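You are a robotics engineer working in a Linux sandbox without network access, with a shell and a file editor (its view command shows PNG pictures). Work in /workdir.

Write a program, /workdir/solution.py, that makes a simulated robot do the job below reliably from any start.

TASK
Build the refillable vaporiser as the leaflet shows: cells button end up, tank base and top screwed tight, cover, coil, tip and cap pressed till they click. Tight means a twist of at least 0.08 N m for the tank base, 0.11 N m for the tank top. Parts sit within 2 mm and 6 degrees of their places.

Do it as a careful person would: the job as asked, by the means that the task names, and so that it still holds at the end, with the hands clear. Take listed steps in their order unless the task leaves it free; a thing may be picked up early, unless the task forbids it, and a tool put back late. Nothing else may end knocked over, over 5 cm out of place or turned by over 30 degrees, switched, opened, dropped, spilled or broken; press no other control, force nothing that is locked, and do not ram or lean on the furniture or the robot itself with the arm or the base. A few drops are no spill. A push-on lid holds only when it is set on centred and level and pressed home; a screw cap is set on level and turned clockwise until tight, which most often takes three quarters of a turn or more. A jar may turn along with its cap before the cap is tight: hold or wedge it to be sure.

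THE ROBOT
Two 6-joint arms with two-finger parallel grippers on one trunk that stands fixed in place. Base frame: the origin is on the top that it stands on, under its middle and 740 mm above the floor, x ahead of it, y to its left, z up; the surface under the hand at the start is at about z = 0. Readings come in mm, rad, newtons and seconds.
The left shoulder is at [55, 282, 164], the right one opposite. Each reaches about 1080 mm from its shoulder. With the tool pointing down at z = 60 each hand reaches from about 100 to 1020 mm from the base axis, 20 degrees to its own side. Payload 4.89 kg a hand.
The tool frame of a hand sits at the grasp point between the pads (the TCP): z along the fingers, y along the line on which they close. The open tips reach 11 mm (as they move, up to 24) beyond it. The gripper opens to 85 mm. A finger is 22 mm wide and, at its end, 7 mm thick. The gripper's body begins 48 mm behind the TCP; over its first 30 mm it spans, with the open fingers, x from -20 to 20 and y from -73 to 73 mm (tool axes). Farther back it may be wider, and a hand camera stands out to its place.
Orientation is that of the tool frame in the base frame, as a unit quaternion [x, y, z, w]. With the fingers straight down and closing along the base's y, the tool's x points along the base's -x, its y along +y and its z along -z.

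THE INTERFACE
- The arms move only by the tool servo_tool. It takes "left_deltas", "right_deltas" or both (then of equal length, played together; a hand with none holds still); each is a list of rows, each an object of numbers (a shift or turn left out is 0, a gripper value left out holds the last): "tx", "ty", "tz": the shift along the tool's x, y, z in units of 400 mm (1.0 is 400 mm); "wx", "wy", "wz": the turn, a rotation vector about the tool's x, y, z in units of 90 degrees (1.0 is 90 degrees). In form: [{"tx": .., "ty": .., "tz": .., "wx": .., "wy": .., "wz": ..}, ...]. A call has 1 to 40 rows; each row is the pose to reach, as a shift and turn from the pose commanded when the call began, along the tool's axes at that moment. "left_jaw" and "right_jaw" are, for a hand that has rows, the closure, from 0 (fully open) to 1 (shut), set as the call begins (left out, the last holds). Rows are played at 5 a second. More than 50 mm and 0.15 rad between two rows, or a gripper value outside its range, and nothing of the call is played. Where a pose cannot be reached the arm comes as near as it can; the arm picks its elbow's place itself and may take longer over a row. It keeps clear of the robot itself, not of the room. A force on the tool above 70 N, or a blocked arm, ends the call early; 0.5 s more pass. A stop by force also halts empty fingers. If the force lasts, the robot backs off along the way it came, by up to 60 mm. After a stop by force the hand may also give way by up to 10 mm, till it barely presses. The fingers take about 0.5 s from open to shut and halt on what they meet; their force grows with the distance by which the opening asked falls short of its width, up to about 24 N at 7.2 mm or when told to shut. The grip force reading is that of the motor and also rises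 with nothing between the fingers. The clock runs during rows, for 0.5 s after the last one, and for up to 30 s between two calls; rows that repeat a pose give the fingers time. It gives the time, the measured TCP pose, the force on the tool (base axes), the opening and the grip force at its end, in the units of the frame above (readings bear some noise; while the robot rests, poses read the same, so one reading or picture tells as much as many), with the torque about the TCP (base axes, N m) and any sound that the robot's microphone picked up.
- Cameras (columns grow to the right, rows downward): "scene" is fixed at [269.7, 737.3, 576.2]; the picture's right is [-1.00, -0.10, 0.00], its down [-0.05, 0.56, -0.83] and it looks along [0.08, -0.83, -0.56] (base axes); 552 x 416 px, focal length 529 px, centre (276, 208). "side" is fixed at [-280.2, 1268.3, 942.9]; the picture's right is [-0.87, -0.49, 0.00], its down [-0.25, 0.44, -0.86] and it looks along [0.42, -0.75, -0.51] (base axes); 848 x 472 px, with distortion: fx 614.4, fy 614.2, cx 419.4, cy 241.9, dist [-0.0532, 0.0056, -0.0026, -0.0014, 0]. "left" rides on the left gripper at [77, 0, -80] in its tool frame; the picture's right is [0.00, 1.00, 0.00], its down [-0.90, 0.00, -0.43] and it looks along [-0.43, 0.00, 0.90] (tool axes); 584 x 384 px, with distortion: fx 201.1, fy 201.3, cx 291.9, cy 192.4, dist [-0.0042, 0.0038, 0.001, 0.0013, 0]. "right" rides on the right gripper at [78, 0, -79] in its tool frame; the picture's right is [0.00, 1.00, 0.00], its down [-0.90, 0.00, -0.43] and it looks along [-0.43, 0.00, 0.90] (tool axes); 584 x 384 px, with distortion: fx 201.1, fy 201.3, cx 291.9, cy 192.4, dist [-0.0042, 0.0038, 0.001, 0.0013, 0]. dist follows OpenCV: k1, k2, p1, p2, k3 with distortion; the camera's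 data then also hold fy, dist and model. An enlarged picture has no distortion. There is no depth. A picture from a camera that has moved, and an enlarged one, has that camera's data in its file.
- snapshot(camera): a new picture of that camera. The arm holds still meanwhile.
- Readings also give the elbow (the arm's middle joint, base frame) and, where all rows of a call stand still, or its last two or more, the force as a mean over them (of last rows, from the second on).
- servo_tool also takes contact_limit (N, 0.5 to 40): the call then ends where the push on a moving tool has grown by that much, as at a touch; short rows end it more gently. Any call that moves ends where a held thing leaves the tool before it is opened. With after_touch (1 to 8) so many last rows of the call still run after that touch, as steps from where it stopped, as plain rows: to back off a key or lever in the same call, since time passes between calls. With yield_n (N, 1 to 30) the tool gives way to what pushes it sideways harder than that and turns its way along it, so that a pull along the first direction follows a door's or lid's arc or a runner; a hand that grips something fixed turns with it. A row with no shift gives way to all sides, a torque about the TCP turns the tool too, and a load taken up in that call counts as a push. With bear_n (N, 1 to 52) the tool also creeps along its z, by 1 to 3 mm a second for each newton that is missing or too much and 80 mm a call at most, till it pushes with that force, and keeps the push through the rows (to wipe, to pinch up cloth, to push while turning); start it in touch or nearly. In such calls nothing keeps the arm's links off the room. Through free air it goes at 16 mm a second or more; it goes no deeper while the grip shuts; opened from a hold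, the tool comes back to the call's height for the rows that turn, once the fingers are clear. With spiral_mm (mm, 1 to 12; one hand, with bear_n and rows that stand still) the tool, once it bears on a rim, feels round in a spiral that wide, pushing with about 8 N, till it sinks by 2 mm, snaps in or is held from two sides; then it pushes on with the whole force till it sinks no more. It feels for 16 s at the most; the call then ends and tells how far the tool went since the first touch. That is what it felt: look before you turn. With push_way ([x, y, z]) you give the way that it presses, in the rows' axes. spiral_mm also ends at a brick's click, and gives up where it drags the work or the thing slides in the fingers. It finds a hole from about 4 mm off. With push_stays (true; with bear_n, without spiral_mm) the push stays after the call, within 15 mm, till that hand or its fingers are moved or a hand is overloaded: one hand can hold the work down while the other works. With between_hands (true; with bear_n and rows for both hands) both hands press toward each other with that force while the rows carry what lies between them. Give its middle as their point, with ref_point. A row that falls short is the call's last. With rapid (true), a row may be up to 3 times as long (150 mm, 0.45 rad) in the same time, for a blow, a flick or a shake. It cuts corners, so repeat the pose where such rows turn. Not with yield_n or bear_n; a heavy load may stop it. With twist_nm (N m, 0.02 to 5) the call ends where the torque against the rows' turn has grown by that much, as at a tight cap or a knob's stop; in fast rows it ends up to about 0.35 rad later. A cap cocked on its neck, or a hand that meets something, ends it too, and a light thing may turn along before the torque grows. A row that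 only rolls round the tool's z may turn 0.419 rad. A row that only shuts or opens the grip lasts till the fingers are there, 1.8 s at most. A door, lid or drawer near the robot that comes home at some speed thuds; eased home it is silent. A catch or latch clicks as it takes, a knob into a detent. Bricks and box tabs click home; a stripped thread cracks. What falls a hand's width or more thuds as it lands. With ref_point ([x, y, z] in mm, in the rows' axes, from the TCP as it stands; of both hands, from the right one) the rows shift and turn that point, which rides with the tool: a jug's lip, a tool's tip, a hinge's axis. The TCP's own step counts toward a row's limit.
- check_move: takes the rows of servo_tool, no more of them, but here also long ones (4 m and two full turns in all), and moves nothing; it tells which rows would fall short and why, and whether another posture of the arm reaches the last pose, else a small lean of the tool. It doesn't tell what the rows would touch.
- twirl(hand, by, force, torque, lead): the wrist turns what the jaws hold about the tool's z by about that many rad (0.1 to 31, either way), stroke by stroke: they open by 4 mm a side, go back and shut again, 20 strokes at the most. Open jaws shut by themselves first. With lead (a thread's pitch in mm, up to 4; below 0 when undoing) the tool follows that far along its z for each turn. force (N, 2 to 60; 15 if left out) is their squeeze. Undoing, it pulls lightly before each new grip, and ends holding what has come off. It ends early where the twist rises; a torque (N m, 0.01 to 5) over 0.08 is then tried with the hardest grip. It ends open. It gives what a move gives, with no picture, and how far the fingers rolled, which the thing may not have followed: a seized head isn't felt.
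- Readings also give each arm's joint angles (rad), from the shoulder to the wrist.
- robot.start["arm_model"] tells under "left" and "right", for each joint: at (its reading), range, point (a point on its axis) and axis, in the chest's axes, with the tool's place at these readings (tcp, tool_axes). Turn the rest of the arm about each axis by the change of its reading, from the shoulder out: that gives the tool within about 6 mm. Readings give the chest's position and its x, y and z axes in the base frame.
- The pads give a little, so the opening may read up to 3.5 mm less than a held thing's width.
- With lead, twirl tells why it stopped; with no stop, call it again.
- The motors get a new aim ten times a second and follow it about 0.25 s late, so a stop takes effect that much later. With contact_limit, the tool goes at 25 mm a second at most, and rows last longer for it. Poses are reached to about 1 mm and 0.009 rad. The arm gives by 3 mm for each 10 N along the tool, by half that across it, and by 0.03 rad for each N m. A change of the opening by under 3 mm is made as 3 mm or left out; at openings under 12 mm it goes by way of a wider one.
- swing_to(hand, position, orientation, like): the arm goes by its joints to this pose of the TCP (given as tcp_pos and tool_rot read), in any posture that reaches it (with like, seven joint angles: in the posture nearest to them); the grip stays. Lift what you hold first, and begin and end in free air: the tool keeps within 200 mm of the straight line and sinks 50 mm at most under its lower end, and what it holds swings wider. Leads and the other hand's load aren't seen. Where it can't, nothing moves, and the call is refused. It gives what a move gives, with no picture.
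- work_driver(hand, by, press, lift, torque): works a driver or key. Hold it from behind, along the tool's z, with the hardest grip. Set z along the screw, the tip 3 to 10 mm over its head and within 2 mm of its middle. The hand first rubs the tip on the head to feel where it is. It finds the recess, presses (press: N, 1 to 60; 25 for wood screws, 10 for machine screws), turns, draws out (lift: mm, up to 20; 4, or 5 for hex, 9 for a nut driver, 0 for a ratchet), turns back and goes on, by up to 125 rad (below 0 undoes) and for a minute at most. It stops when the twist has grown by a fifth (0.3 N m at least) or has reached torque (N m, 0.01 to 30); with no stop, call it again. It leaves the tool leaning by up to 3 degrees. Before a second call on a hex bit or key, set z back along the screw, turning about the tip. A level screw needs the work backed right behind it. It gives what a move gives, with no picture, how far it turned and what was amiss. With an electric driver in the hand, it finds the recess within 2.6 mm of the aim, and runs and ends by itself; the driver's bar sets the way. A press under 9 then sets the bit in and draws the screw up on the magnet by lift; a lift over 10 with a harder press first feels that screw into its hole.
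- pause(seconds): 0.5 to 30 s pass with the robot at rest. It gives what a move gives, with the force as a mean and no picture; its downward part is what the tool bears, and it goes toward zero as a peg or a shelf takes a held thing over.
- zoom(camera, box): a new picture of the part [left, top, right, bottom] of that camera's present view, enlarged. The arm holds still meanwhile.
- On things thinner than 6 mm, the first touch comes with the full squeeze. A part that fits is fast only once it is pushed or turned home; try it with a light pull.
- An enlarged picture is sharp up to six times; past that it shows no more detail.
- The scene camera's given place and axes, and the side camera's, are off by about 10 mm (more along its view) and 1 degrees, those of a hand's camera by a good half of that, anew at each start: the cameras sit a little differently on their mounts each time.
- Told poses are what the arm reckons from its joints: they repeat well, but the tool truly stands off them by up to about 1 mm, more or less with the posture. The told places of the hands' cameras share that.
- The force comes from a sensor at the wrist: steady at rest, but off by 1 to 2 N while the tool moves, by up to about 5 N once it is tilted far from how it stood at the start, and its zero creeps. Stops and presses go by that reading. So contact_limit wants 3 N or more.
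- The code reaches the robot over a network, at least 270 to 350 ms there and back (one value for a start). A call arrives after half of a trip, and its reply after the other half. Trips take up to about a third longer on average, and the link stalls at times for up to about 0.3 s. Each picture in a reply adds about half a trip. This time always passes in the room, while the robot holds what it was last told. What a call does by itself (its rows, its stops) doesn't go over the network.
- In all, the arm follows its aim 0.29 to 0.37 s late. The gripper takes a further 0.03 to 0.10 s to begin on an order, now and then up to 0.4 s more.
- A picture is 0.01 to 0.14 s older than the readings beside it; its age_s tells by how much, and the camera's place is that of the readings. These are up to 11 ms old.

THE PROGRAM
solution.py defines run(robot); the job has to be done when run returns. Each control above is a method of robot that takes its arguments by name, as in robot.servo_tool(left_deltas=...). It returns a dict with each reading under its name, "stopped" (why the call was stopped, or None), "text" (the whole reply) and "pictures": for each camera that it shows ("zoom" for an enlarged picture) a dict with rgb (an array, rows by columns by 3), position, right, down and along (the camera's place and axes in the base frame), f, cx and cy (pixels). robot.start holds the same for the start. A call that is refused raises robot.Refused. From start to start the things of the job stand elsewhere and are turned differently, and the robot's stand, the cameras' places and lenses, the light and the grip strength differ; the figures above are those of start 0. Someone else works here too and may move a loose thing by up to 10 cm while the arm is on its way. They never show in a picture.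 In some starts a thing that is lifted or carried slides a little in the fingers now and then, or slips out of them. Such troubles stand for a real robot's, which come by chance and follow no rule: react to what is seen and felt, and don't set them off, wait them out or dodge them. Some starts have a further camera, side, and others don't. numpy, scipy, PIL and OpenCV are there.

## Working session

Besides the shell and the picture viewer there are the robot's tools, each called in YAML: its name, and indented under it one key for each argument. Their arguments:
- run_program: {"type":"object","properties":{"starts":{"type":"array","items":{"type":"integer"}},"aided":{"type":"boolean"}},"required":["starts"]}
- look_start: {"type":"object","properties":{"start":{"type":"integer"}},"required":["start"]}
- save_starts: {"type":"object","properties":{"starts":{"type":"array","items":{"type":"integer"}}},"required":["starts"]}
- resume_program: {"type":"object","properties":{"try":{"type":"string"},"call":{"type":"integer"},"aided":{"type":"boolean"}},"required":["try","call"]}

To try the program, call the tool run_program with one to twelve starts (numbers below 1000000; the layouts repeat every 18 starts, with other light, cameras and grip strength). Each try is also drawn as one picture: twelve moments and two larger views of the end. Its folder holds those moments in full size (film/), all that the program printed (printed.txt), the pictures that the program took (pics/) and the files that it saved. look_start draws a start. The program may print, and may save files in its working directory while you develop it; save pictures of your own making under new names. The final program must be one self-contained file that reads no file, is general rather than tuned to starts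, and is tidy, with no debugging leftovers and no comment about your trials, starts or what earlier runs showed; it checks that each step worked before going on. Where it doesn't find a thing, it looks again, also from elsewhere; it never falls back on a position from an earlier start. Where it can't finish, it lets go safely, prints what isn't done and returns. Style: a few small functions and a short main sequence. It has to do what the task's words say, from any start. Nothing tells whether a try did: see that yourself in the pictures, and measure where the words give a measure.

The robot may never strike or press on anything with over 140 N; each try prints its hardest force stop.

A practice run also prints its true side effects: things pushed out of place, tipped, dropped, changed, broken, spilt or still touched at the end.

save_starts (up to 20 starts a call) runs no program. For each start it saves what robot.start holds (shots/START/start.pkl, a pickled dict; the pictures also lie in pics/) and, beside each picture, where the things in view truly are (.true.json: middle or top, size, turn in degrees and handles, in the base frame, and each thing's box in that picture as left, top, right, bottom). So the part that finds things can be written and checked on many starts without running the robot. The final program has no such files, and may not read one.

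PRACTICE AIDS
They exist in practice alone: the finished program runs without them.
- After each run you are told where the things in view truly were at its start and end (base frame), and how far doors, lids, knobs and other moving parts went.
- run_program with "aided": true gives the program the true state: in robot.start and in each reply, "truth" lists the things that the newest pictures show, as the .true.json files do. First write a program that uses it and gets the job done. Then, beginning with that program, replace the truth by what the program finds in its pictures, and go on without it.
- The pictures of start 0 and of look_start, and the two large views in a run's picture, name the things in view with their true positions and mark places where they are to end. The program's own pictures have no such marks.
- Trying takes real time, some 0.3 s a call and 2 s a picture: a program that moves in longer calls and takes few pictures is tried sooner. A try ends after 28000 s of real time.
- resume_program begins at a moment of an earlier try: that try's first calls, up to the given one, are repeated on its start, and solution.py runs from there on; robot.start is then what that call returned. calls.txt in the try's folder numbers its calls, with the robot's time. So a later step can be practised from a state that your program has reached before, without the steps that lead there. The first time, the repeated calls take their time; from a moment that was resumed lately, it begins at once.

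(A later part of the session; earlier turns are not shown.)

```bash
cd /workdir; cat src/60_planning.py src/70_looking.py
```

```text
# ------------------------------------------------------------------ planning

PITCHES = vec(-70, -55, -40, -20, 0, 20, 35) * DEG
LEEWAY = 12         # by how much the jaws open wider than a part


@dataclass
class Grasp:
    """A way to take a part."""
    part: Part
    tool: np.ndarray            # the tool's pose where it takes the part
    width: float
    pitch: float = 0            # of the tool, where it sets the part down
    gain: float = 0             # by how much the part stands more upright then
    for_building: bool = False
    hold: np.ndarray = None     # the part's pose in the tool's frame
    bias: np.ndarray = None     # from the hold as the camera makes it out to the true one
    landing: np.ndarray = None  # the tool's pose where it is planned to set the part down

    def __post_init__(self):
        self.hold = inv(self.tool) @ self.part.place
        self.opening = self.width + LEEWAY
        self.squashed = self.part.flat > 0 and self.part.place[2, 3] < self.part.post / 2
        if self.squashed:
            self.width = self.part.flat


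def raised_over(T, opening, height):
    """The tool's pose, drawn back and raised till the pads clear a height."""
    T = shifted(T, -40 * T[:3, 2] * (1, 1, 0))
    return shifted(T, max(height + 18 - carry(T, pad_spheres(opening)[:, :3])[:, 2].min(), 20) * Z)


def room_to_descend(hand, poses, opening, height, load=None):
    """For each of the tool's poses, the least gap on the way down to it from over a height."""
    ways = [(T, (T + (above := raised_over(T, opening, height))) / 2, above) for T in poses]
    return hand.room([T for way in ways for T in way], opening, load).reshape(-1, 3).min(1)


def handiness(hand, poses, gaps):
    """Rates poses by their room, and a little by how near they are to the arm's posture."""
    moves = [abs(joints_for(T, hand.side, limited=False) - hand.joints).max() for T in poses]
    return np.minimum(gaps, 18) + 0.1 * gaps - vec(*moves)


def upright_grasp(hand, part, least):
    """The best way to take a part as it is built in, or None."""
    poses = [part.place @ pose(part.gripped_at(), heading(yaw)) for yaw in circle(24 if part.round else 2)]
    poses = [T for T in poses if T[2, 2] < -.9 and abs(T[2, 1]) < .1 and part.untried(T)]
    if poses:
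        gaps = room_to_descend(hand, poses, part.width + LEEWAY, part.top())
        if gaps.max() >= least:
            best = poses[np.argmax(handiness(hand, poses, gaps) - 99 * (gaps < least))]
            return Grasp(part, best, part.width, for_building=True)
    return None


def sides(part):
    """The headings and widths at which the jaws can close on a part as it rests."""
    axes, widths = part.place[:3, :3].T, np.ptp(part.skin, axis=0)
    faces = [(yaw_of(axes[k]) + np.pi / 2 + half, widths[k]) for k in range(2 * part.round, 3) for half in circle(2)
             if abs(axes[k, 2]) < .1 and widths[k] < 70]
    flanks = circle(16) if abs(axes[2, 2]) > .99 else yaw_of(axes[2]) + circle(2)
    return faces + [(yaw, widths[0]) for yaw in flanks if part.round]


def firmest_hold(part, width, taken, left):
    """The pose in the fingers at which the pads cover most of a part's girth, and yet stay off the bench
    where it is taken and where it is left. These two are the tool's axes there."""
    axes, tip = taken.T @ part.place[:3, :3], fingertip(width)
    girth = part.girth() @ axes.T
    places = vec(*itertools.product(range(-30, 31), [0], range(-35, 35))) + tip * Z - axes @ part.middle
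    points = places[:, None] + girth
    covered = ramp(np.minimum(10.5 - abs(points[..., 0]), tip - points[..., 2]), 0, 2.5) * (points[..., 2] > tip - 25)
    corners = vec((-8, 0, tip - 4), (8, 0, tip - 4))
    heights = np.min([(corners @ R[2]).min() - 3 - places @ R[2] - (part.skin @ (R[2] @ axes)).min() for R in (taken, left)], 0)
    lever = norm(places + axes @ part.middle - (tip - 6) * Z, axis=1)
    firmness = np.minimum(covered.sum(1), 14) + 0.5 * np.minimum(heights, 3) - 0.1 * lever - 99 * (heights < .8)
    hold = pose(places[firmness.argmax()], axes)
    free = gap_between(hand_spheres(width)[:4], np.c_[part.outposts(hold), np.zeros(40)]) > 0
    return hold if free and heights[firmness.argmax()] >= .8 and covered[firmness.argmax()].sum() > .3 * min(len(girth), 12) else None


def shifting_grasps(hand, part, least, skew=0.0):
    """Ways to take a part and set it down as upright as can be, best first. Jaws that come askew turn it as they shut."""
    options = []
    for (yaw, width), pitch in itertools.product(sides(part), PITCHES):
        ahead, aside, up = turn(-yaw * Z) @ part.place[:3, 2]
        lean = np.arctan2(ahead, up) if abs(aside) < .5 else 2.0
        goals = {lean} if abs(aside) > .5 or skew else {lean, 0} if abs(lean) < 2.5 else {lean, np.pi / 2, -np.pi / 2}
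        for goal in goals:
            last = pitch + (lean - goal + np.pi) % (2 * np.pi) - np.pi
            if PITCHES[0] - .02 < last < PITCHES[-1] + .02:
                options.append((yaw, width, pitch, last, abs(lean) - abs(goal)))
    found = []
    for yaw, width, pitch, last, gain in options:
        if (hold := firmest_hold(part, width, heading(yaw, pitch), heading(yaw, last))) is not None:
            T = turned(part.place @ inv(hold), skew * Z, carry(part.place, part.middle))
            if (gap := room_to_descend(hand, [T], width + LEEWAY, part.top())[0]) >= least and part.untried(T):
                found.append((min(gap, 12) + 30 * gain - 6 * max(abs(pitch), abs(last)), Grasp(part, T, width, last, gain)))
    return [grasp for _, grasp in sorted(found, key=lambda pair: -pair[0])]


def free_spots(bench, part):
    """Places in the middle of the bench with room round them, best first."""
    spots, body = grid(20), bench.parts[0]
    room = np.minimum(bench.tree.query(spots + 5 * Z)[0], distance_to([body], spots) - 40 * (part is not body))
    handy = (bench.holds(spots + 90 * X) & (spots[..., 0] > 130) & (abs(spots[..., 1] - 20) < 290)
             & (norm(spots, axis=2) > 190) & (norm(spots - SHOULDER * (1, -1, 0), axis=2) > 320))
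    merit = np.minimum(room, 75 + part.size) - 0.08 * norm(spots - (300, 60, 0), axis=2) - 999 * ~handy
    merit -= 25 * sum(norm(spots - (*spot[:2], 0), axis=2) < 30 for spot in part.landings)
    merit += 15 * (merit == ndimage.maximum_filter(merit, 3))
    return spots.reshape(-1, 3)[np.argsort(-merit, None)[:40]]


def leads_on(hand, part, place, least):
    """Whether the work could go on with the part at this place."""
    if part is hand.bench.parts[0]:
        return workable(hand, place, least)
    moved = copy.copy(part)
    moved.place = place
    if place[2, 2] > .9:
        return upright_grasp(hand, moved, least) is not None
    righting = [grasp for grasp in shifting_grasps(hand, moved, least) if grasp.gain > .3 and grasp.pitch > PITCHES[0] + .02]
    return any(plan_landing(hand, grasp) for grasp in righting[:1])


def landings(hand, grasp):
    """Poses of the tool in which to set a part down on a free spot, best first."""
    part, hold = grasp.part, grasp.hold
    for least, spot in itertools.product((10, 4), free_spots(hand.bench, part)):
        poses = [part.resting(spot, heading(yaw, grasp.pitch) @ hold[:3, :3]) @ inv(hold) for yaw in circle(16)]
        gaps = room_to_descend(hand, poses, grasp.opening, 2 * part.size, part.outposts(hold))
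        for k in np.argsort(-handiness(hand, poses, gaps)):
            if gaps[k] >= least and leads_on(hand, part, poses[k] @ hold, least):
                yield poses[k]


def plan_landing(hand, grasp):
    """Notes where a part could be set down from this grasp. Returns whether there is such a place."""
    grasp.landing = next(landings(hand, grasp), None)
    return grasp.landing is not None


def choose_grasp(hand, part, checked=True):
    """The way to take a part: for building it in if there is room, else for shifting it first."""
    def within_reach(grasp):
        hand.bench.rebuild()
        verdict = not checked or hand.may_go(raised_over(grasp.tool, grasp.opening, part.top()), grasp.tool, grasp.opening)
        hand.bench.rebuild([part])
        return verdict
    hand.bench.rebuild([part])
    for least, skew in ((4, 0), (1, 0), (-3, 0), (-3, .28), (-3, -.28)):
        grasp = part is not hand.bench.parts[0] and upright_grasp(hand, part, least - 4 * (part.flat > 0))
        if grasp and within_reach(grasp):
            return grasp
        for grasp in shifting_grasps(hand, part, least, skew)[:12]:
            if within_reach(grasp) and plan_landing(hand, grasp):
                return grasp
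    part.place, part.balked = None, []
    raise Setback(f"there is no way to take the {part.name}")


def seat_poses(body_place, part, yaws):
    return [body_place @ pose(part.seat + part.gripped_at(), heading(yaw)) for yaw in yaws]


def seat_room(hand, poses):
    """For poses of the tool at a seat, the least gap there and where the camera looks down on that seat."""
    lookouts = [hand.viewpoint(T[:3, 3], T[:3, :3], LOOKING_DISTANCE) for T in poses]
    return np.minimum(hand.room(poses, 45), hand.room(lookouts, 45))


def free_roll(hand, T):
    """The range of turns about its own z, from this pose, through which the tool is free."""
    turns = np.arange(-60, 61) * 0.1
    joints = joints_for(T, hand.side, limited=False) - hand.side * turns[:, None] * np.eye(6)[5]
    blocked = turns[(abs(joints[:, 5]) > JOINT_HIGH[5] - .1) | (hand.gaps(joints, 45, touching=True) < 6)]
    return blocked[blocked < 0].max(initial=-6) + .1, blocked[blocked > 0].min(initial=6) - .1


def workable(hand, body_place, least):
    """Whether the hand can build all the remaining parts into a body that stands there."""
    for part in hand.bench.parts[1:]:
        poses = seat_poses(body_place, part, circle(part.headings))
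        free = [T for T, gap in zip(poses, seat_room(hand, poses)) if gap >= least]
        if not any(not part.twist or np.ptp(free_roll(hand, T)) > 2 for T in free):
            return False
    return True


def seat_pose(hand, body, part):
    """The tool's best pose for bringing a part to its seat; for a screw, at the start of a long free turn."""
    hand.bench.rebuild([body, part])
    poses = seat_poses(body.place, part, circle(part.headings))
    gaps = seat_room(hand, poses)
    merit = handiness(hand, poses, gaps)
    for k in np.flatnonzero((gaps > 6) & (part.twist > 0)):
        merit[k] += 8 * min(free_roll(hand, poses[k])[1], 4)
    return poses[merit.argmax()]


def lookouts(hand, point, wanted_yaw):
    """Two poses from which to measure what lies at a point: as straight from above as there is room for, and from aslant."""
    ways = vec(*itertools.product(wanted_yaw + circle(24), vec(0, -25, 20, -45, 35) * DEG, (0, .25, .5)))
    poses = [hand.viewpoint(point, heading(yaw, pitch), LOOKING_DISTANCE, slant) for yaw, pitch, slant in ways]
    rays = unit(vec(*[(T @ hand.mount)[:3, 3] for T in poses]) - point)
    sightlines = np.dstack([point + rays[:, None] * np.linspace(45, 180, 8)[:, None], np.full((len(rays), 8), 8.0)])
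    unseen = np.minimum(hand.bench.gap(sightlines), gap_between(sightlines, np.vstack([STAND, hand.other.spheres()]))) < 0
    gaps = hand.room(poses, LOOKING_OPENING)
    merit = np.minimum(gaps, 14) - 999 * (gaps < 4) - 60 * unseen - 10 * abs(ways[:, 1])
    first = np.argmax(merit - 60 * np.arccos(rays[:, 2]) + 4 * np.cos(ways[:, 0] - wanted_yaw))
    apart = np.arccos(np.clip(rays @ rays[first], -1, 1))
    second = np.argmax(merit - 60 * abs(apart - .5) - 20 * np.arccos(rays[:, 2]) + 6 * np.cos(ways[:, 0] - ways[first, 0]))
    if gaps[first] < 4:
        raise Setback(f"the {hand.name} hand finds no place to look from")
    return poses[first], poses[second]


# ------------------------------------------------------------- looking about

STATIONS = [(330, 370, -60, -10), (400, 240, -90, 0), (260, 150, -90, -20), (200, -10, 0, -20), (350, -210, 50, -20),
            (400, -220, -175, 0), (310, -70, -175, -20)]        # x, y, yaw and pitch of the tool over the bench
SEARCH_ORDER = ("body", "first cell", "second cell", "seal ring", "air ring", "dust cap", "coil", "drip tip", "cover",
                "tank top", "tank base", "tube")                # the most striking first


def survey(hand):
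    """Pictures of the whole bench, each time from a little elsewhere."""
    chance, views = np.random.default_rng(hand.bench.surveys), []
    for x, y, yaw, pitch in STATIONS + chance.uniform(-1, 1, (len(STATIONS), 4)) * (35, 35, 25, 0) * (hand.bench.surveys > 0):
        try:
            hand.travel(pose((x, y, 250), heading(yaw * DEG, pitch * DEG)), 85)
        except Setback:
            continue
        views += [hand.zoom(vec(*corner), .5) for corner in itertools.product((0, .5), repeat=2)]
    hand.bench.surveys += 1
    if len(views) < 12:
        raise Setback("too little of the bench can be seen")
    return views


def tune_camera(hand, views, ring):
    """Calibrates the hand's camera on a ring, which it looks at from all round."""
    hand.bench.tint = table_tint(views)
    chart_room(hand.bench, views)
    spots = likely_spots(hand.bench, views, ring, ring.colour)[:4]
    if not len(spots):
        raise Setback(f"the {ring.name} is not to be seen")
    spot = max(spots, key=lambda spot: sum(identify([view], ring, [spot], 20)[0][1] for view in views))
    spot, chosen, close = carry(calibrate(hand, views, ring, spot)[0], ring.middle), [], []
    for pitch, slant, distance in ((0, 0, LOOKING_DISTANCE), (0, .5, LOOKING_DISTANCE), (0, 0, 320), (.35, .45, 230)):
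        poses = [hand.viewpoint(spot, heading(yaw, pitch), distance, slant) for yaw in circle(18)]
        free = [T for T, gap in zip(poses, hand.room(poses, 85)) if gap > 15]
        chosen += free[len(chosen) // 3::len(free) // 3 + 1][:3]
    for T in sorted(chosen, key=lambda T: joints_for(T, hand.side)[5]):
        hand.travel(T)
        close.append(hand.picture(spot[None], 50))
    if calibrate(hand, views + close, ring, spot)[1] < 7:
        raise Setback("the pictures don't agree on how the camera sits")
    hand.tuned = True
    return close


def locate(bench, views, part):
    """The pose, clear of the other parts, at which the views show a part best, or None."""
    signs = {"body": {"red": 3, "dark": 3}, "tube": {"glass": 10, "sheen": 6}}.get(part.name, {part.colour: 24})
    spots = np.vstack([likely_spots(bench, views, part, colour)[:count] for colour, count in signs.items()])
    for T, rating in identify(views, part, spots, 8 + part.size / 2):
        if rating > .06 and distance_to(bench.parts, carry(T, part.middle)) > 4:
            return T
    return None


def find_parts(hand):
    """Looks the whole bench over for the body and the loose parts, and charts everything else."""
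    bench = hand.bench
    loose = sorted((part for part in bench.parts if not part.laid), key=lambda part: SEARCH_ORDER.index(part.name))
    bench.level = max(80, bench.parts[0].height + 10)
    views = survey(hand)
    close = [] if hand.tuned else tune_camera(hand, views, next(part for part in loose if part.colour == "orange"))
    chart_room(bench, views)
    for part in bench.parts:
        part.place = None
    for part in loose:
        part.place = locate(bench, views, part)
    chart_clutter(bench, views + close)
    bench.level, bench.in_doubt, bench.parts[0].measured = 0, False, False


def measure(views, part, point):
    """The pose of a part that close views show near a point, or None."""
    found = [(0.015, None)]
    for T, rating in identify(views, part, [point], 13)[:8]:
        if rating > .05:
            free_turn = .1 * (not part.round or T[2, 2] ** 2 < .99)
            fitted, borne = fit(views, part, T, vec(3, 3, 1.5, 0, 0, free_turn))
            found.append((borne ** 2 * rating, shifted(fitted, (T - fitted)[2, 3] * Z)))
    return max(found, key=lambda pair: pair[0])[1]


def inspect(hand, part, yaw):
    """Measures from close by where a part is and how it rests."""
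    hand.bench.rebuild([part])
    point, views = carry(part.place, part.middle), []
    for T in lookouts(hand, carry(part.place, part.middle * (1 + (part.height > 70))), yaw):
        hand.travel(T, LOOKING_OPENING)
        views.append(hand.picture(point[None], part.size + 14))
    part.place = measure(views, part, point)
    if part.place is None:
        part.mistaken.append(point)
        raise Setback(f"the {part.name} is not where it was seen")


def still_there(hand, part):
    """Whether a new picture shows a part where it was measured: by its edges alone, or by a search round about."""
    view = hand.picture(part.outposts(part.place), 12)
    is_body = part is hand.bench.parts[0]
    T, borne = fit([view], part, part.place, vec(2, 2, 0, 0, 0, 0), view.camera)
    if borne < .42:
        T, rating = search([view], part, part.place, 8, by_colour=not is_body, axes=view.camera[:3, :2].T)
        if rating < (.35 if is_body else .05):
            return False
    return norm((T - part.place)[:3, 3]) < 3


def seen_off(hand, part, T):
    """How far from a pose a new picture shows a part's colours; endless where it doesn't show them."""
    view = hand.picture(part.outposts(T), 12)
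    found, rating = search([view], part, T, 8, axes=view.camera[:3, :2].T)
    return norm((found - T)[:3, 3]) if rating > .1 else np.inf


def sight_seat(hand, body, part):
    """Measures the body's top from over a part's seat. Returns the tool's pose at that seat."""
    seat = seat_pose(hand, body, part)
    top = carry(body.place, vec(*part.seat[:2], body.height))
    hand.travel(hand.viewpoint(top, seat[:3, :3], LOOKING_DISTANCE), None if hand.grasp else LOOKING_OPENING)
    view = hand.picture(carry(body.place, vec((-30, 0, 70), (STACK, 0, body.height))), 25)
    T = search([view], body, body.place, 5, .06, by_colour=False)[0]
    T, borne = fit([view], body, T, vec(3, 3, 0, 0, 0, .05), lowest=55)
    T, top_borne = fit([view], body, T, vec(2, 2, 0, 0, 0, .002), lowest=body.height - 22)
    if max(borne, top_borne) < .42:
        body.place = None
        raise Setback("the body is not where it was")
    seat, body.place = T @ inv(body.place) @ seat, T
    return seat


def sight_hold(hand, part, hold):
    """How a part near the given pose in the tool's frame seems to sit there. It can only have sunk and swung."""
    T, hinge, pivot = hand.tool @ hold, hand.tool[:3, 1], carry(inv(hold), (fingertip(hand.opening) - 6) * Z)
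    view = hand.picture(part.outposts(T), 10)
    poses = np.array([shifted(turned(T, swing * hinge, carry(T, pivot)), -drop * Z)
                      for drop in np.arange(-2, 10, .5) for swing in np.linspace(-.15, .15, 9)])
    sunk = poses[Sight(view, part, T).rate_edges(poses, 1).argmax()]
    frame = pose(axes=turn((yaw_of(hinge) - np.pi / 2) * Z))
    near, far = (fit([view], part, guess, vec(.1, 1, 1.5, 0, .02, 0), frame, pivot=pivot) for guess in (T, sunk))
    return inv(hand.tool) @ (far[0] if far[1] > 1.25 * near[1] else near[0])
```

```bash
cd /workdir; cat src/80_skills.py src/90_main.py
```

```text
# ------------------------------------------------------------------ handling

def holding(hand, width):
    return hand.grip_force > .8 and width - 7 < hand.opening < width + 2.5


def take(hand, grasp):
    part = grasp.part
    above = raised_over(grasp.tool, grasp.opening, part.top())
    hand.travel(above, grasp.opening)
    in_place = still_there(hand, part)
    if in_place:
        hand.line(grasp.tool, 6, contact_limit=5)
        in_place = still_there(hand, part)
    hold, part.place = inv(hand.tool) @ part.place, None
    if not in_place:
        raise Setback(f"the {part.name} has moved")
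    if norm((hold - grasp.hold)[:3, 3]) > (3 if grasp.for_building else 4.5):
        part.balked.append(grasp.tool)
        raise Setback(f"the fingers met something on their way to the {part.name}")
    seeming = sight_hold(hand, part, hold)
    hand.jaws(grasp.width - part.squeeze)
    if not holding(hand, grasp.width):
        hand.jaws(grasp.opening)
        part.balked.append(grasp.tool)
        raise Setback(f"the fingers missed the {part.name}")
    grasp.bias = inv(seeming) @ hold
    grasp.hold = shifted(hold, (grasp.hold - hold)[1, 3] * Y)
    hand.grasp = grasp
    hand.line(above, 10)
    if not holding(hand, grasp.width):
        raise Setback(f"the {part.name} has slipped out")


def check_hold(hand):
    """Takes up how the held part has slid in the fingers, and returns by how much."""
    grasp = hand.grasp
    if not holding(hand, grasp.width):
        raise Setback(f"the {grasp.part.name} has slipped out")
    if grasp.squashed:
        return 0
    hold = sight_hold(hand, grasp.part, grasp.hold @ inv(grasp.bias)) @ grasp.bias
    hold = shifted(hold, (grasp.hold - hold)[1, 3] * Y)
    slide = norm(grasp.part.outposts(hold) - grasp.part.outposts(grasp.hold), axis=1).max()
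    if slide > 1.2:
        grasp.hold = hold
    return slide


def let_go(hand):
    hand.jaws(hand.grasp.opening)
    hand.grasp = None


def put_down(hand):
    """Sets the held part on a free spot of the bench, or else back where it was."""
    grasp, part = hand.grasp, hand.grasp.part
    hand.bench.rebuild()
    for goal in itertools.chain(itertools.islice(landings(hand, grasp), 0, 9, 2), [grasp.landing]):
        if goal is not None and hand.route(joints_for(shifted(goal, 30 * Z), hand.side), hand.opening) is not None:
            break
    else:
        goal = grasp.tool
        part.balked.append(goal)
    hand.travel(shifted(goal, 30 * Z))
    check_hold(hand)
    goal = shifted(goal, -part.outposts(goal @ grasp.hold)[:, 2].min() * Z)
    if not hand.line(shifted(goal, 7 * Z), 4, contact_limit=4)["stopped"]:
        hand.line(shifted(goal, -6 * Z), 1, contact_limit=3)
    T = hand.tool @ grasp.hold
    part.place = part.resting(carry(T, part.middle), T[:3, :3])
    part.landings.append(T[:3, 3])
    let_go(hand)
    hand.line(raised_over(hand.tool, grasp.opening, part.top()), 10)


def slip_in(hand, part, goal, offsets):
    """Lowers the held part toward its seat, at one offset after the other till it enters."""
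    def excess():
        return hand.tool[2, 3] - goal[2, 3]
    for offset in offsets:
        aside = goal @ pose((*offset, 0))
        hand.line(shifted(aside, excess() * Z))
        if not hand.line(shifted(aside, -3.5 * Z), 2.5, contact_limit=4)["stopped"]:
            return False
        if excess() > 2:
            hand.servo([hand.aim] * 8, bear_n=6)
            hand.relax()
        if not holding(hand, part.width):
            return False
        if excess() < part.slack:
            return True
        hand.rise(3)
    return False


def lay(hand, body, part, seat):
    """Brings the held part onto its seat."""
    ring = [(np.cos(a), np.sin(a)) for a in circle(6)]
    headroom, part.brought = (body.height - part.seat[2] + 14) * Z, True
    for offsets in (vec((0, 0), *ring) * 1.1, vec((0, 0), *ring)[:, ::-1] * 2):
        hand.travel(shifted(seat, headroom))
        if not still_there(hand, body):
            body.measured = False
            raise Setback("the body has moved")
        if check_hold(hand) > 4:
            raise Setback(f"the {part.name} has slid in the fingers")
        hold = hand.grasp.hold
        axes = seat[:3, :3] @ turn(np.cross(Z, hold[:3, 2]))
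        goal, hand.clicked = pose(carry(body.place, part.seat) - axes @ hold[:3, 3], axes), False
        if hand.grasp.squashed:         # it gets round again, and drops, once it is let go
            hand.line(shifted(goal, headroom - 13 * Z), 4)
            let_go(hand)
        elif part.rim:                  # it would tip in the fingers at the rim, so it is let go there
            hand.line(shifted(goal, part.rim * Z), 3)
        if part.rim or slip_in(hand, part, goal, offsets):
            part.laid = True
            return
        hand.line(shifted(seat, headroom), 10)
        seat = sight_seat(hand, body, part)
    raise Setback(f"the {part.name} doesn't go onto its seat")


def crosswise(hand, body, part):
    """The tool's axes as they are and, for a ring, turned by as much of a right angle as there is room for."""
    hand.bench.rebuild([body, part])
    angle = np.clip(max(free_roll(hand, hand.tool), key=abs), -np.pi / 2, np.pi / 2)
    return [hand.aim[:3, :3] @ turn(by * Z) for by in (0, angle)[:1 + (part.tamp > 0)]]


def centre(hand, body, part, seat):
    """Nudges a ring that hangs over its seat to the middle, from four sides."""
    for axes in crosswise(hand, body, part):
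        hand.line(pose(seat[:3, 3] + 3 * Z, axes), 4, contact_limit=4)
        hand.jaws(part.width + .7)
        hand.jaws(part.width + 1.5 * LEEWAY)


def press(hand, part, home):
    """Presses down with the fingertips, till the part clicks if it is one that does. Returns whether it is home."""
    above = shifted(home, (part.slack + 8) * Z)
    hand.line(above, 15)
    part.laid = bool(hand.line(shifted(home, -4 * Z), 2, contact_limit=4)["stopped"])
    for force in ((12, 20, 30, 40, 50) if part.clicks else (10, 20) if part.rim else (9,)) * part.laid:
        hand.servo([hand.aim] * 8, bear_n=force)
        if hand.clicked:
            break
    hand.relax()
    is_home = part.laid and hand.tool[2, 3] - home[2, 3] < 2 and (hand.clicked or not part.clicks)
    hand.line(above, 15)
    return is_home


def tamp(hand, body, part):
    """Presses a part home. One that may hang aslant on a rim is pressed over that from two sides, and looked at."""
    home = carry(body.place, part.seat + ((part.rim or part.height) + fingertip(part.tamp)) * Z)
    hand.line(pose(home + (part.slack + 8) * Z, hand.aim[:3, :3]), 15)
    hand.jaws(part.tamp)
    needed, results = 1 + (part.rim > 0), []
    for aside, axes in itertools.product((0, 1.2, -1.2), crosswise(hand, body, part)):
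        results.append(press(hand, part, pose(home + aside * axes[:, 1], axes)))
        if (is_home := sum(results[-needed:]) == needed) or not part.laid:
            break
    hand.rise(25)
    if is_home and part.rim:
        miss = seen_off(hand, part, body.place @ pose(part.seat))
        is_home, part.laid = miss < 4.5, miss < np.inf
    if not is_home:
        raise Setback(f"the {part.name} is not {'home' if part.laid else 'on its seat'}")


def grip_again(hand, part):
    hand.jaws(part.width - part.squeeze)
    if not holding(hand, part.width):
        hand.jaws(part.width + LEEWAY)
        part.laid = False
        raise Setback(f"the {part.name} is not on its seat")


def ease_off(hand, part):
    """Opens the jaws round a screw part, and keeps them where they grip it best: they sink once a push has ended."""
    hand.relax()
    goal = hand.tool
    if hand.grasp is not None:
        goal = goal @ hand.grasp.hold @ pose(part.gripped_at(), hand.grasp.hold[:3, :3].T)
    goal = shifted(goal, max((part.seat + part.gripped_at())[2] - goal[2, 3], 0) * Z)
    hand.jaws(part.width + LEEWAY)
    hand.grasp = None
    for _ in range(3):
        hand.line(goal)
        if abs(hand.tool - goal)[2, 3] < .8:
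            break


def tighten(hand, part):
    """Turns on in small steps, bearing down so that the body stays. Returns whether the twist was reached."""
    hand.pause()
    idle = hand.torque[2]
    grip_again(hand, part)
    for step in range(12):
        hand.roll(.07, .1, bear_n=13 + step)
        if tight := hand.torque[2] - idle > part.twist:
            break
    ease_off(hand, part)
    return tight


def screw(hand, body, part):
    """Screws a part down, stroke by stroke, and tightens it."""
    hand.bench.rebuild([body, part])
    for _ in range(18):
        back, ahead = free_roll(hand, hand.tool)
        if hand.grasp is None:
            hand.roll(back, .4)
            ahead -= back
            grip_again(hand, part)
        firm = hand.roll(ahead, .2 if hand.grasp is None else .14, bear_n=9, twist_nm=.07)["stopped"]
        ease_off(hand, part)
        if firm:
            back, ahead = free_roll(hand, hand.tool)
            hand.roll(min(max(ahead - 1, back), 0), .4)
            if tighten(hand, part):
                body.place = shifted(body.place, (hand.tool[:3, 3] - carry(body.place, part.seat)) * (1, 1, 0))
                return
    raise Setback(f"the {part.name} doesn't get tight")


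def fasten(hand, body, part):
    """Makes a part fast that lies on its seat, and counts it to the body from then on."""
    if hand.grasp is None:
        seat = sight_seat(hand, body, part)
        opening = part.width + 1.5 * LEEWAY
        hand.travel(raised_over(seat, opening, part.seat[2] + part.height + part.slack), opening)
        if part.twist:
            hand.line(shifted(seat, 3 * Z), 4, contact_limit=4)
        elif part.tamp:
            centre(hand, body, part, seat)
    elif not part.twist:
        let_go(hand)
    if part.twist:
        body.measured = False
        screw(hand, body, part)
    tamp(hand, body, part)
    body.absorb(part)
    hand.bench.parts.remove(part)


# ------------------------------------------------------------- the sequence

def fetch(hand, part):
    """Takes a part. Returns whether it is held as it is built in; if not, it has been set down in a better way."""
    inspect(hand, part, yaw_of(-choose_grasp(hand, part, checked=False).tool[:3, 0]))
    grasp = choose_grasp(hand, part)
    take(hand, grasp)
    if not grasp.for_building:
        put_down(hand)
    return grasp.for_building


def make_room(hand):
    """Lifts both hands, and stretches the other arm upward."""
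    for each in (hand, hand.other):
        each.line(shifted(each.tool, max(360 - each.tool[2, 3], 0) * Z))
    hand.bench.rebuild()
    hand.bench.admit(np.vstack([hand.spheres(), hand.other.spheres()]))
    if hand.other.route(PARKED, 85) is None:
        hand.swing(ASIDE)
    hand.other.swing(PARKED)


def advance(hand, body, part):
    """Takes the next step toward having a part built in."""
    hand.bench.rebuild([body])
    if abs(hand.other.joints - PARKED).max() > .3:
        make_room(hand)
    elif hand.bench.in_doubt or body.place is None or part.place is None and not part.laid:
        find_parts(hand)
        part.laid |= part.brought and (part.place is None or bool(part.mistaken))
    elif not body.measured:
        inspect(hand, body, yaw_of(body.place[:3, 0]))
        body.measured = True
    elif part.laid:
        fasten(hand, body, part)
    elif not workable(hand, body.place, 0 if body.height > 77 else 4):
        body.measured = False
        fetch(hand, body)
    else:
        seat = sight_seat(hand, body, part)
        if fetch(hand, part):
            lay(hand, body, part, seat)
            fasten(hand, body, part)


def recover(hand, body):
    """Gets the hand empty and clear of the work. What has slipped out over its seat may lie there."""
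    if (grasp := hand.grasp) is not None and (grasp.part.laid or not holding(hand, grasp.width)):
        if grasp.for_building and body.place is not None:
            grasp.part.laid |= norm((hand.tool @ grasp.hold)[:2, 3] - carry(body.place, grasp.part.seat)[:2]) < 5
        let_go(hand)
    if hand.tool[2, 3] < 220 and joints_for(shifted(hand.tool, 40 * Z), hand.side) is not None:
        hand.rise(40)
    if hand.grasp is not None:
        put_down(hand)


def build_in(hand, body, part):
    """Works at a part till it is in and fast. Returns whether it is."""
    hand.wariness, troubled, last_setback = 0, False, None
    for _ in range(MOST_STEPS):
        try:
            if troubled:
                recover(hand, body)
            troubled = False
            advance(hand, body, part)
        except (Setback, hand.robot.Refused) as setback:
            print(f"Setback: {setback}")
            hand.bench.in_doubt |= str(setback) == last_setback
            troubled, last_setback = True, str(setback)
        if part not in hand.bench.parts:
            return True
    return False


def withdraw(hand, body):
    """Leaves the work; what the hand can't take anywhere else, it sets down on the spot."""
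    try:
        recover(hand, body)
    except (Setback, hand.robot.Refused):
        if hand.grasp is not None:
            hand.line(shifted(hand.tool, -hand.tool[2, 3] * Z), 4, contact_limit=4)
            let_go(hand)
            hand.rise(60)


def run(robot):
    body, *parts = make_kit()
    bench = Bench([body, *parts])
    hand, other = Hand(robot, "left", bench), Hand(robot, "right", bench)
    hand.other, other.other = other, hand
    for part in parts:
        if not build_in(hand, body, part):
            break
    withdraw(hand, body)
    left = [part.name for part in parts if part in bench.parts]
    print("Not done: " + ", ".join(left) if left else "The vaporiser is built.")
```

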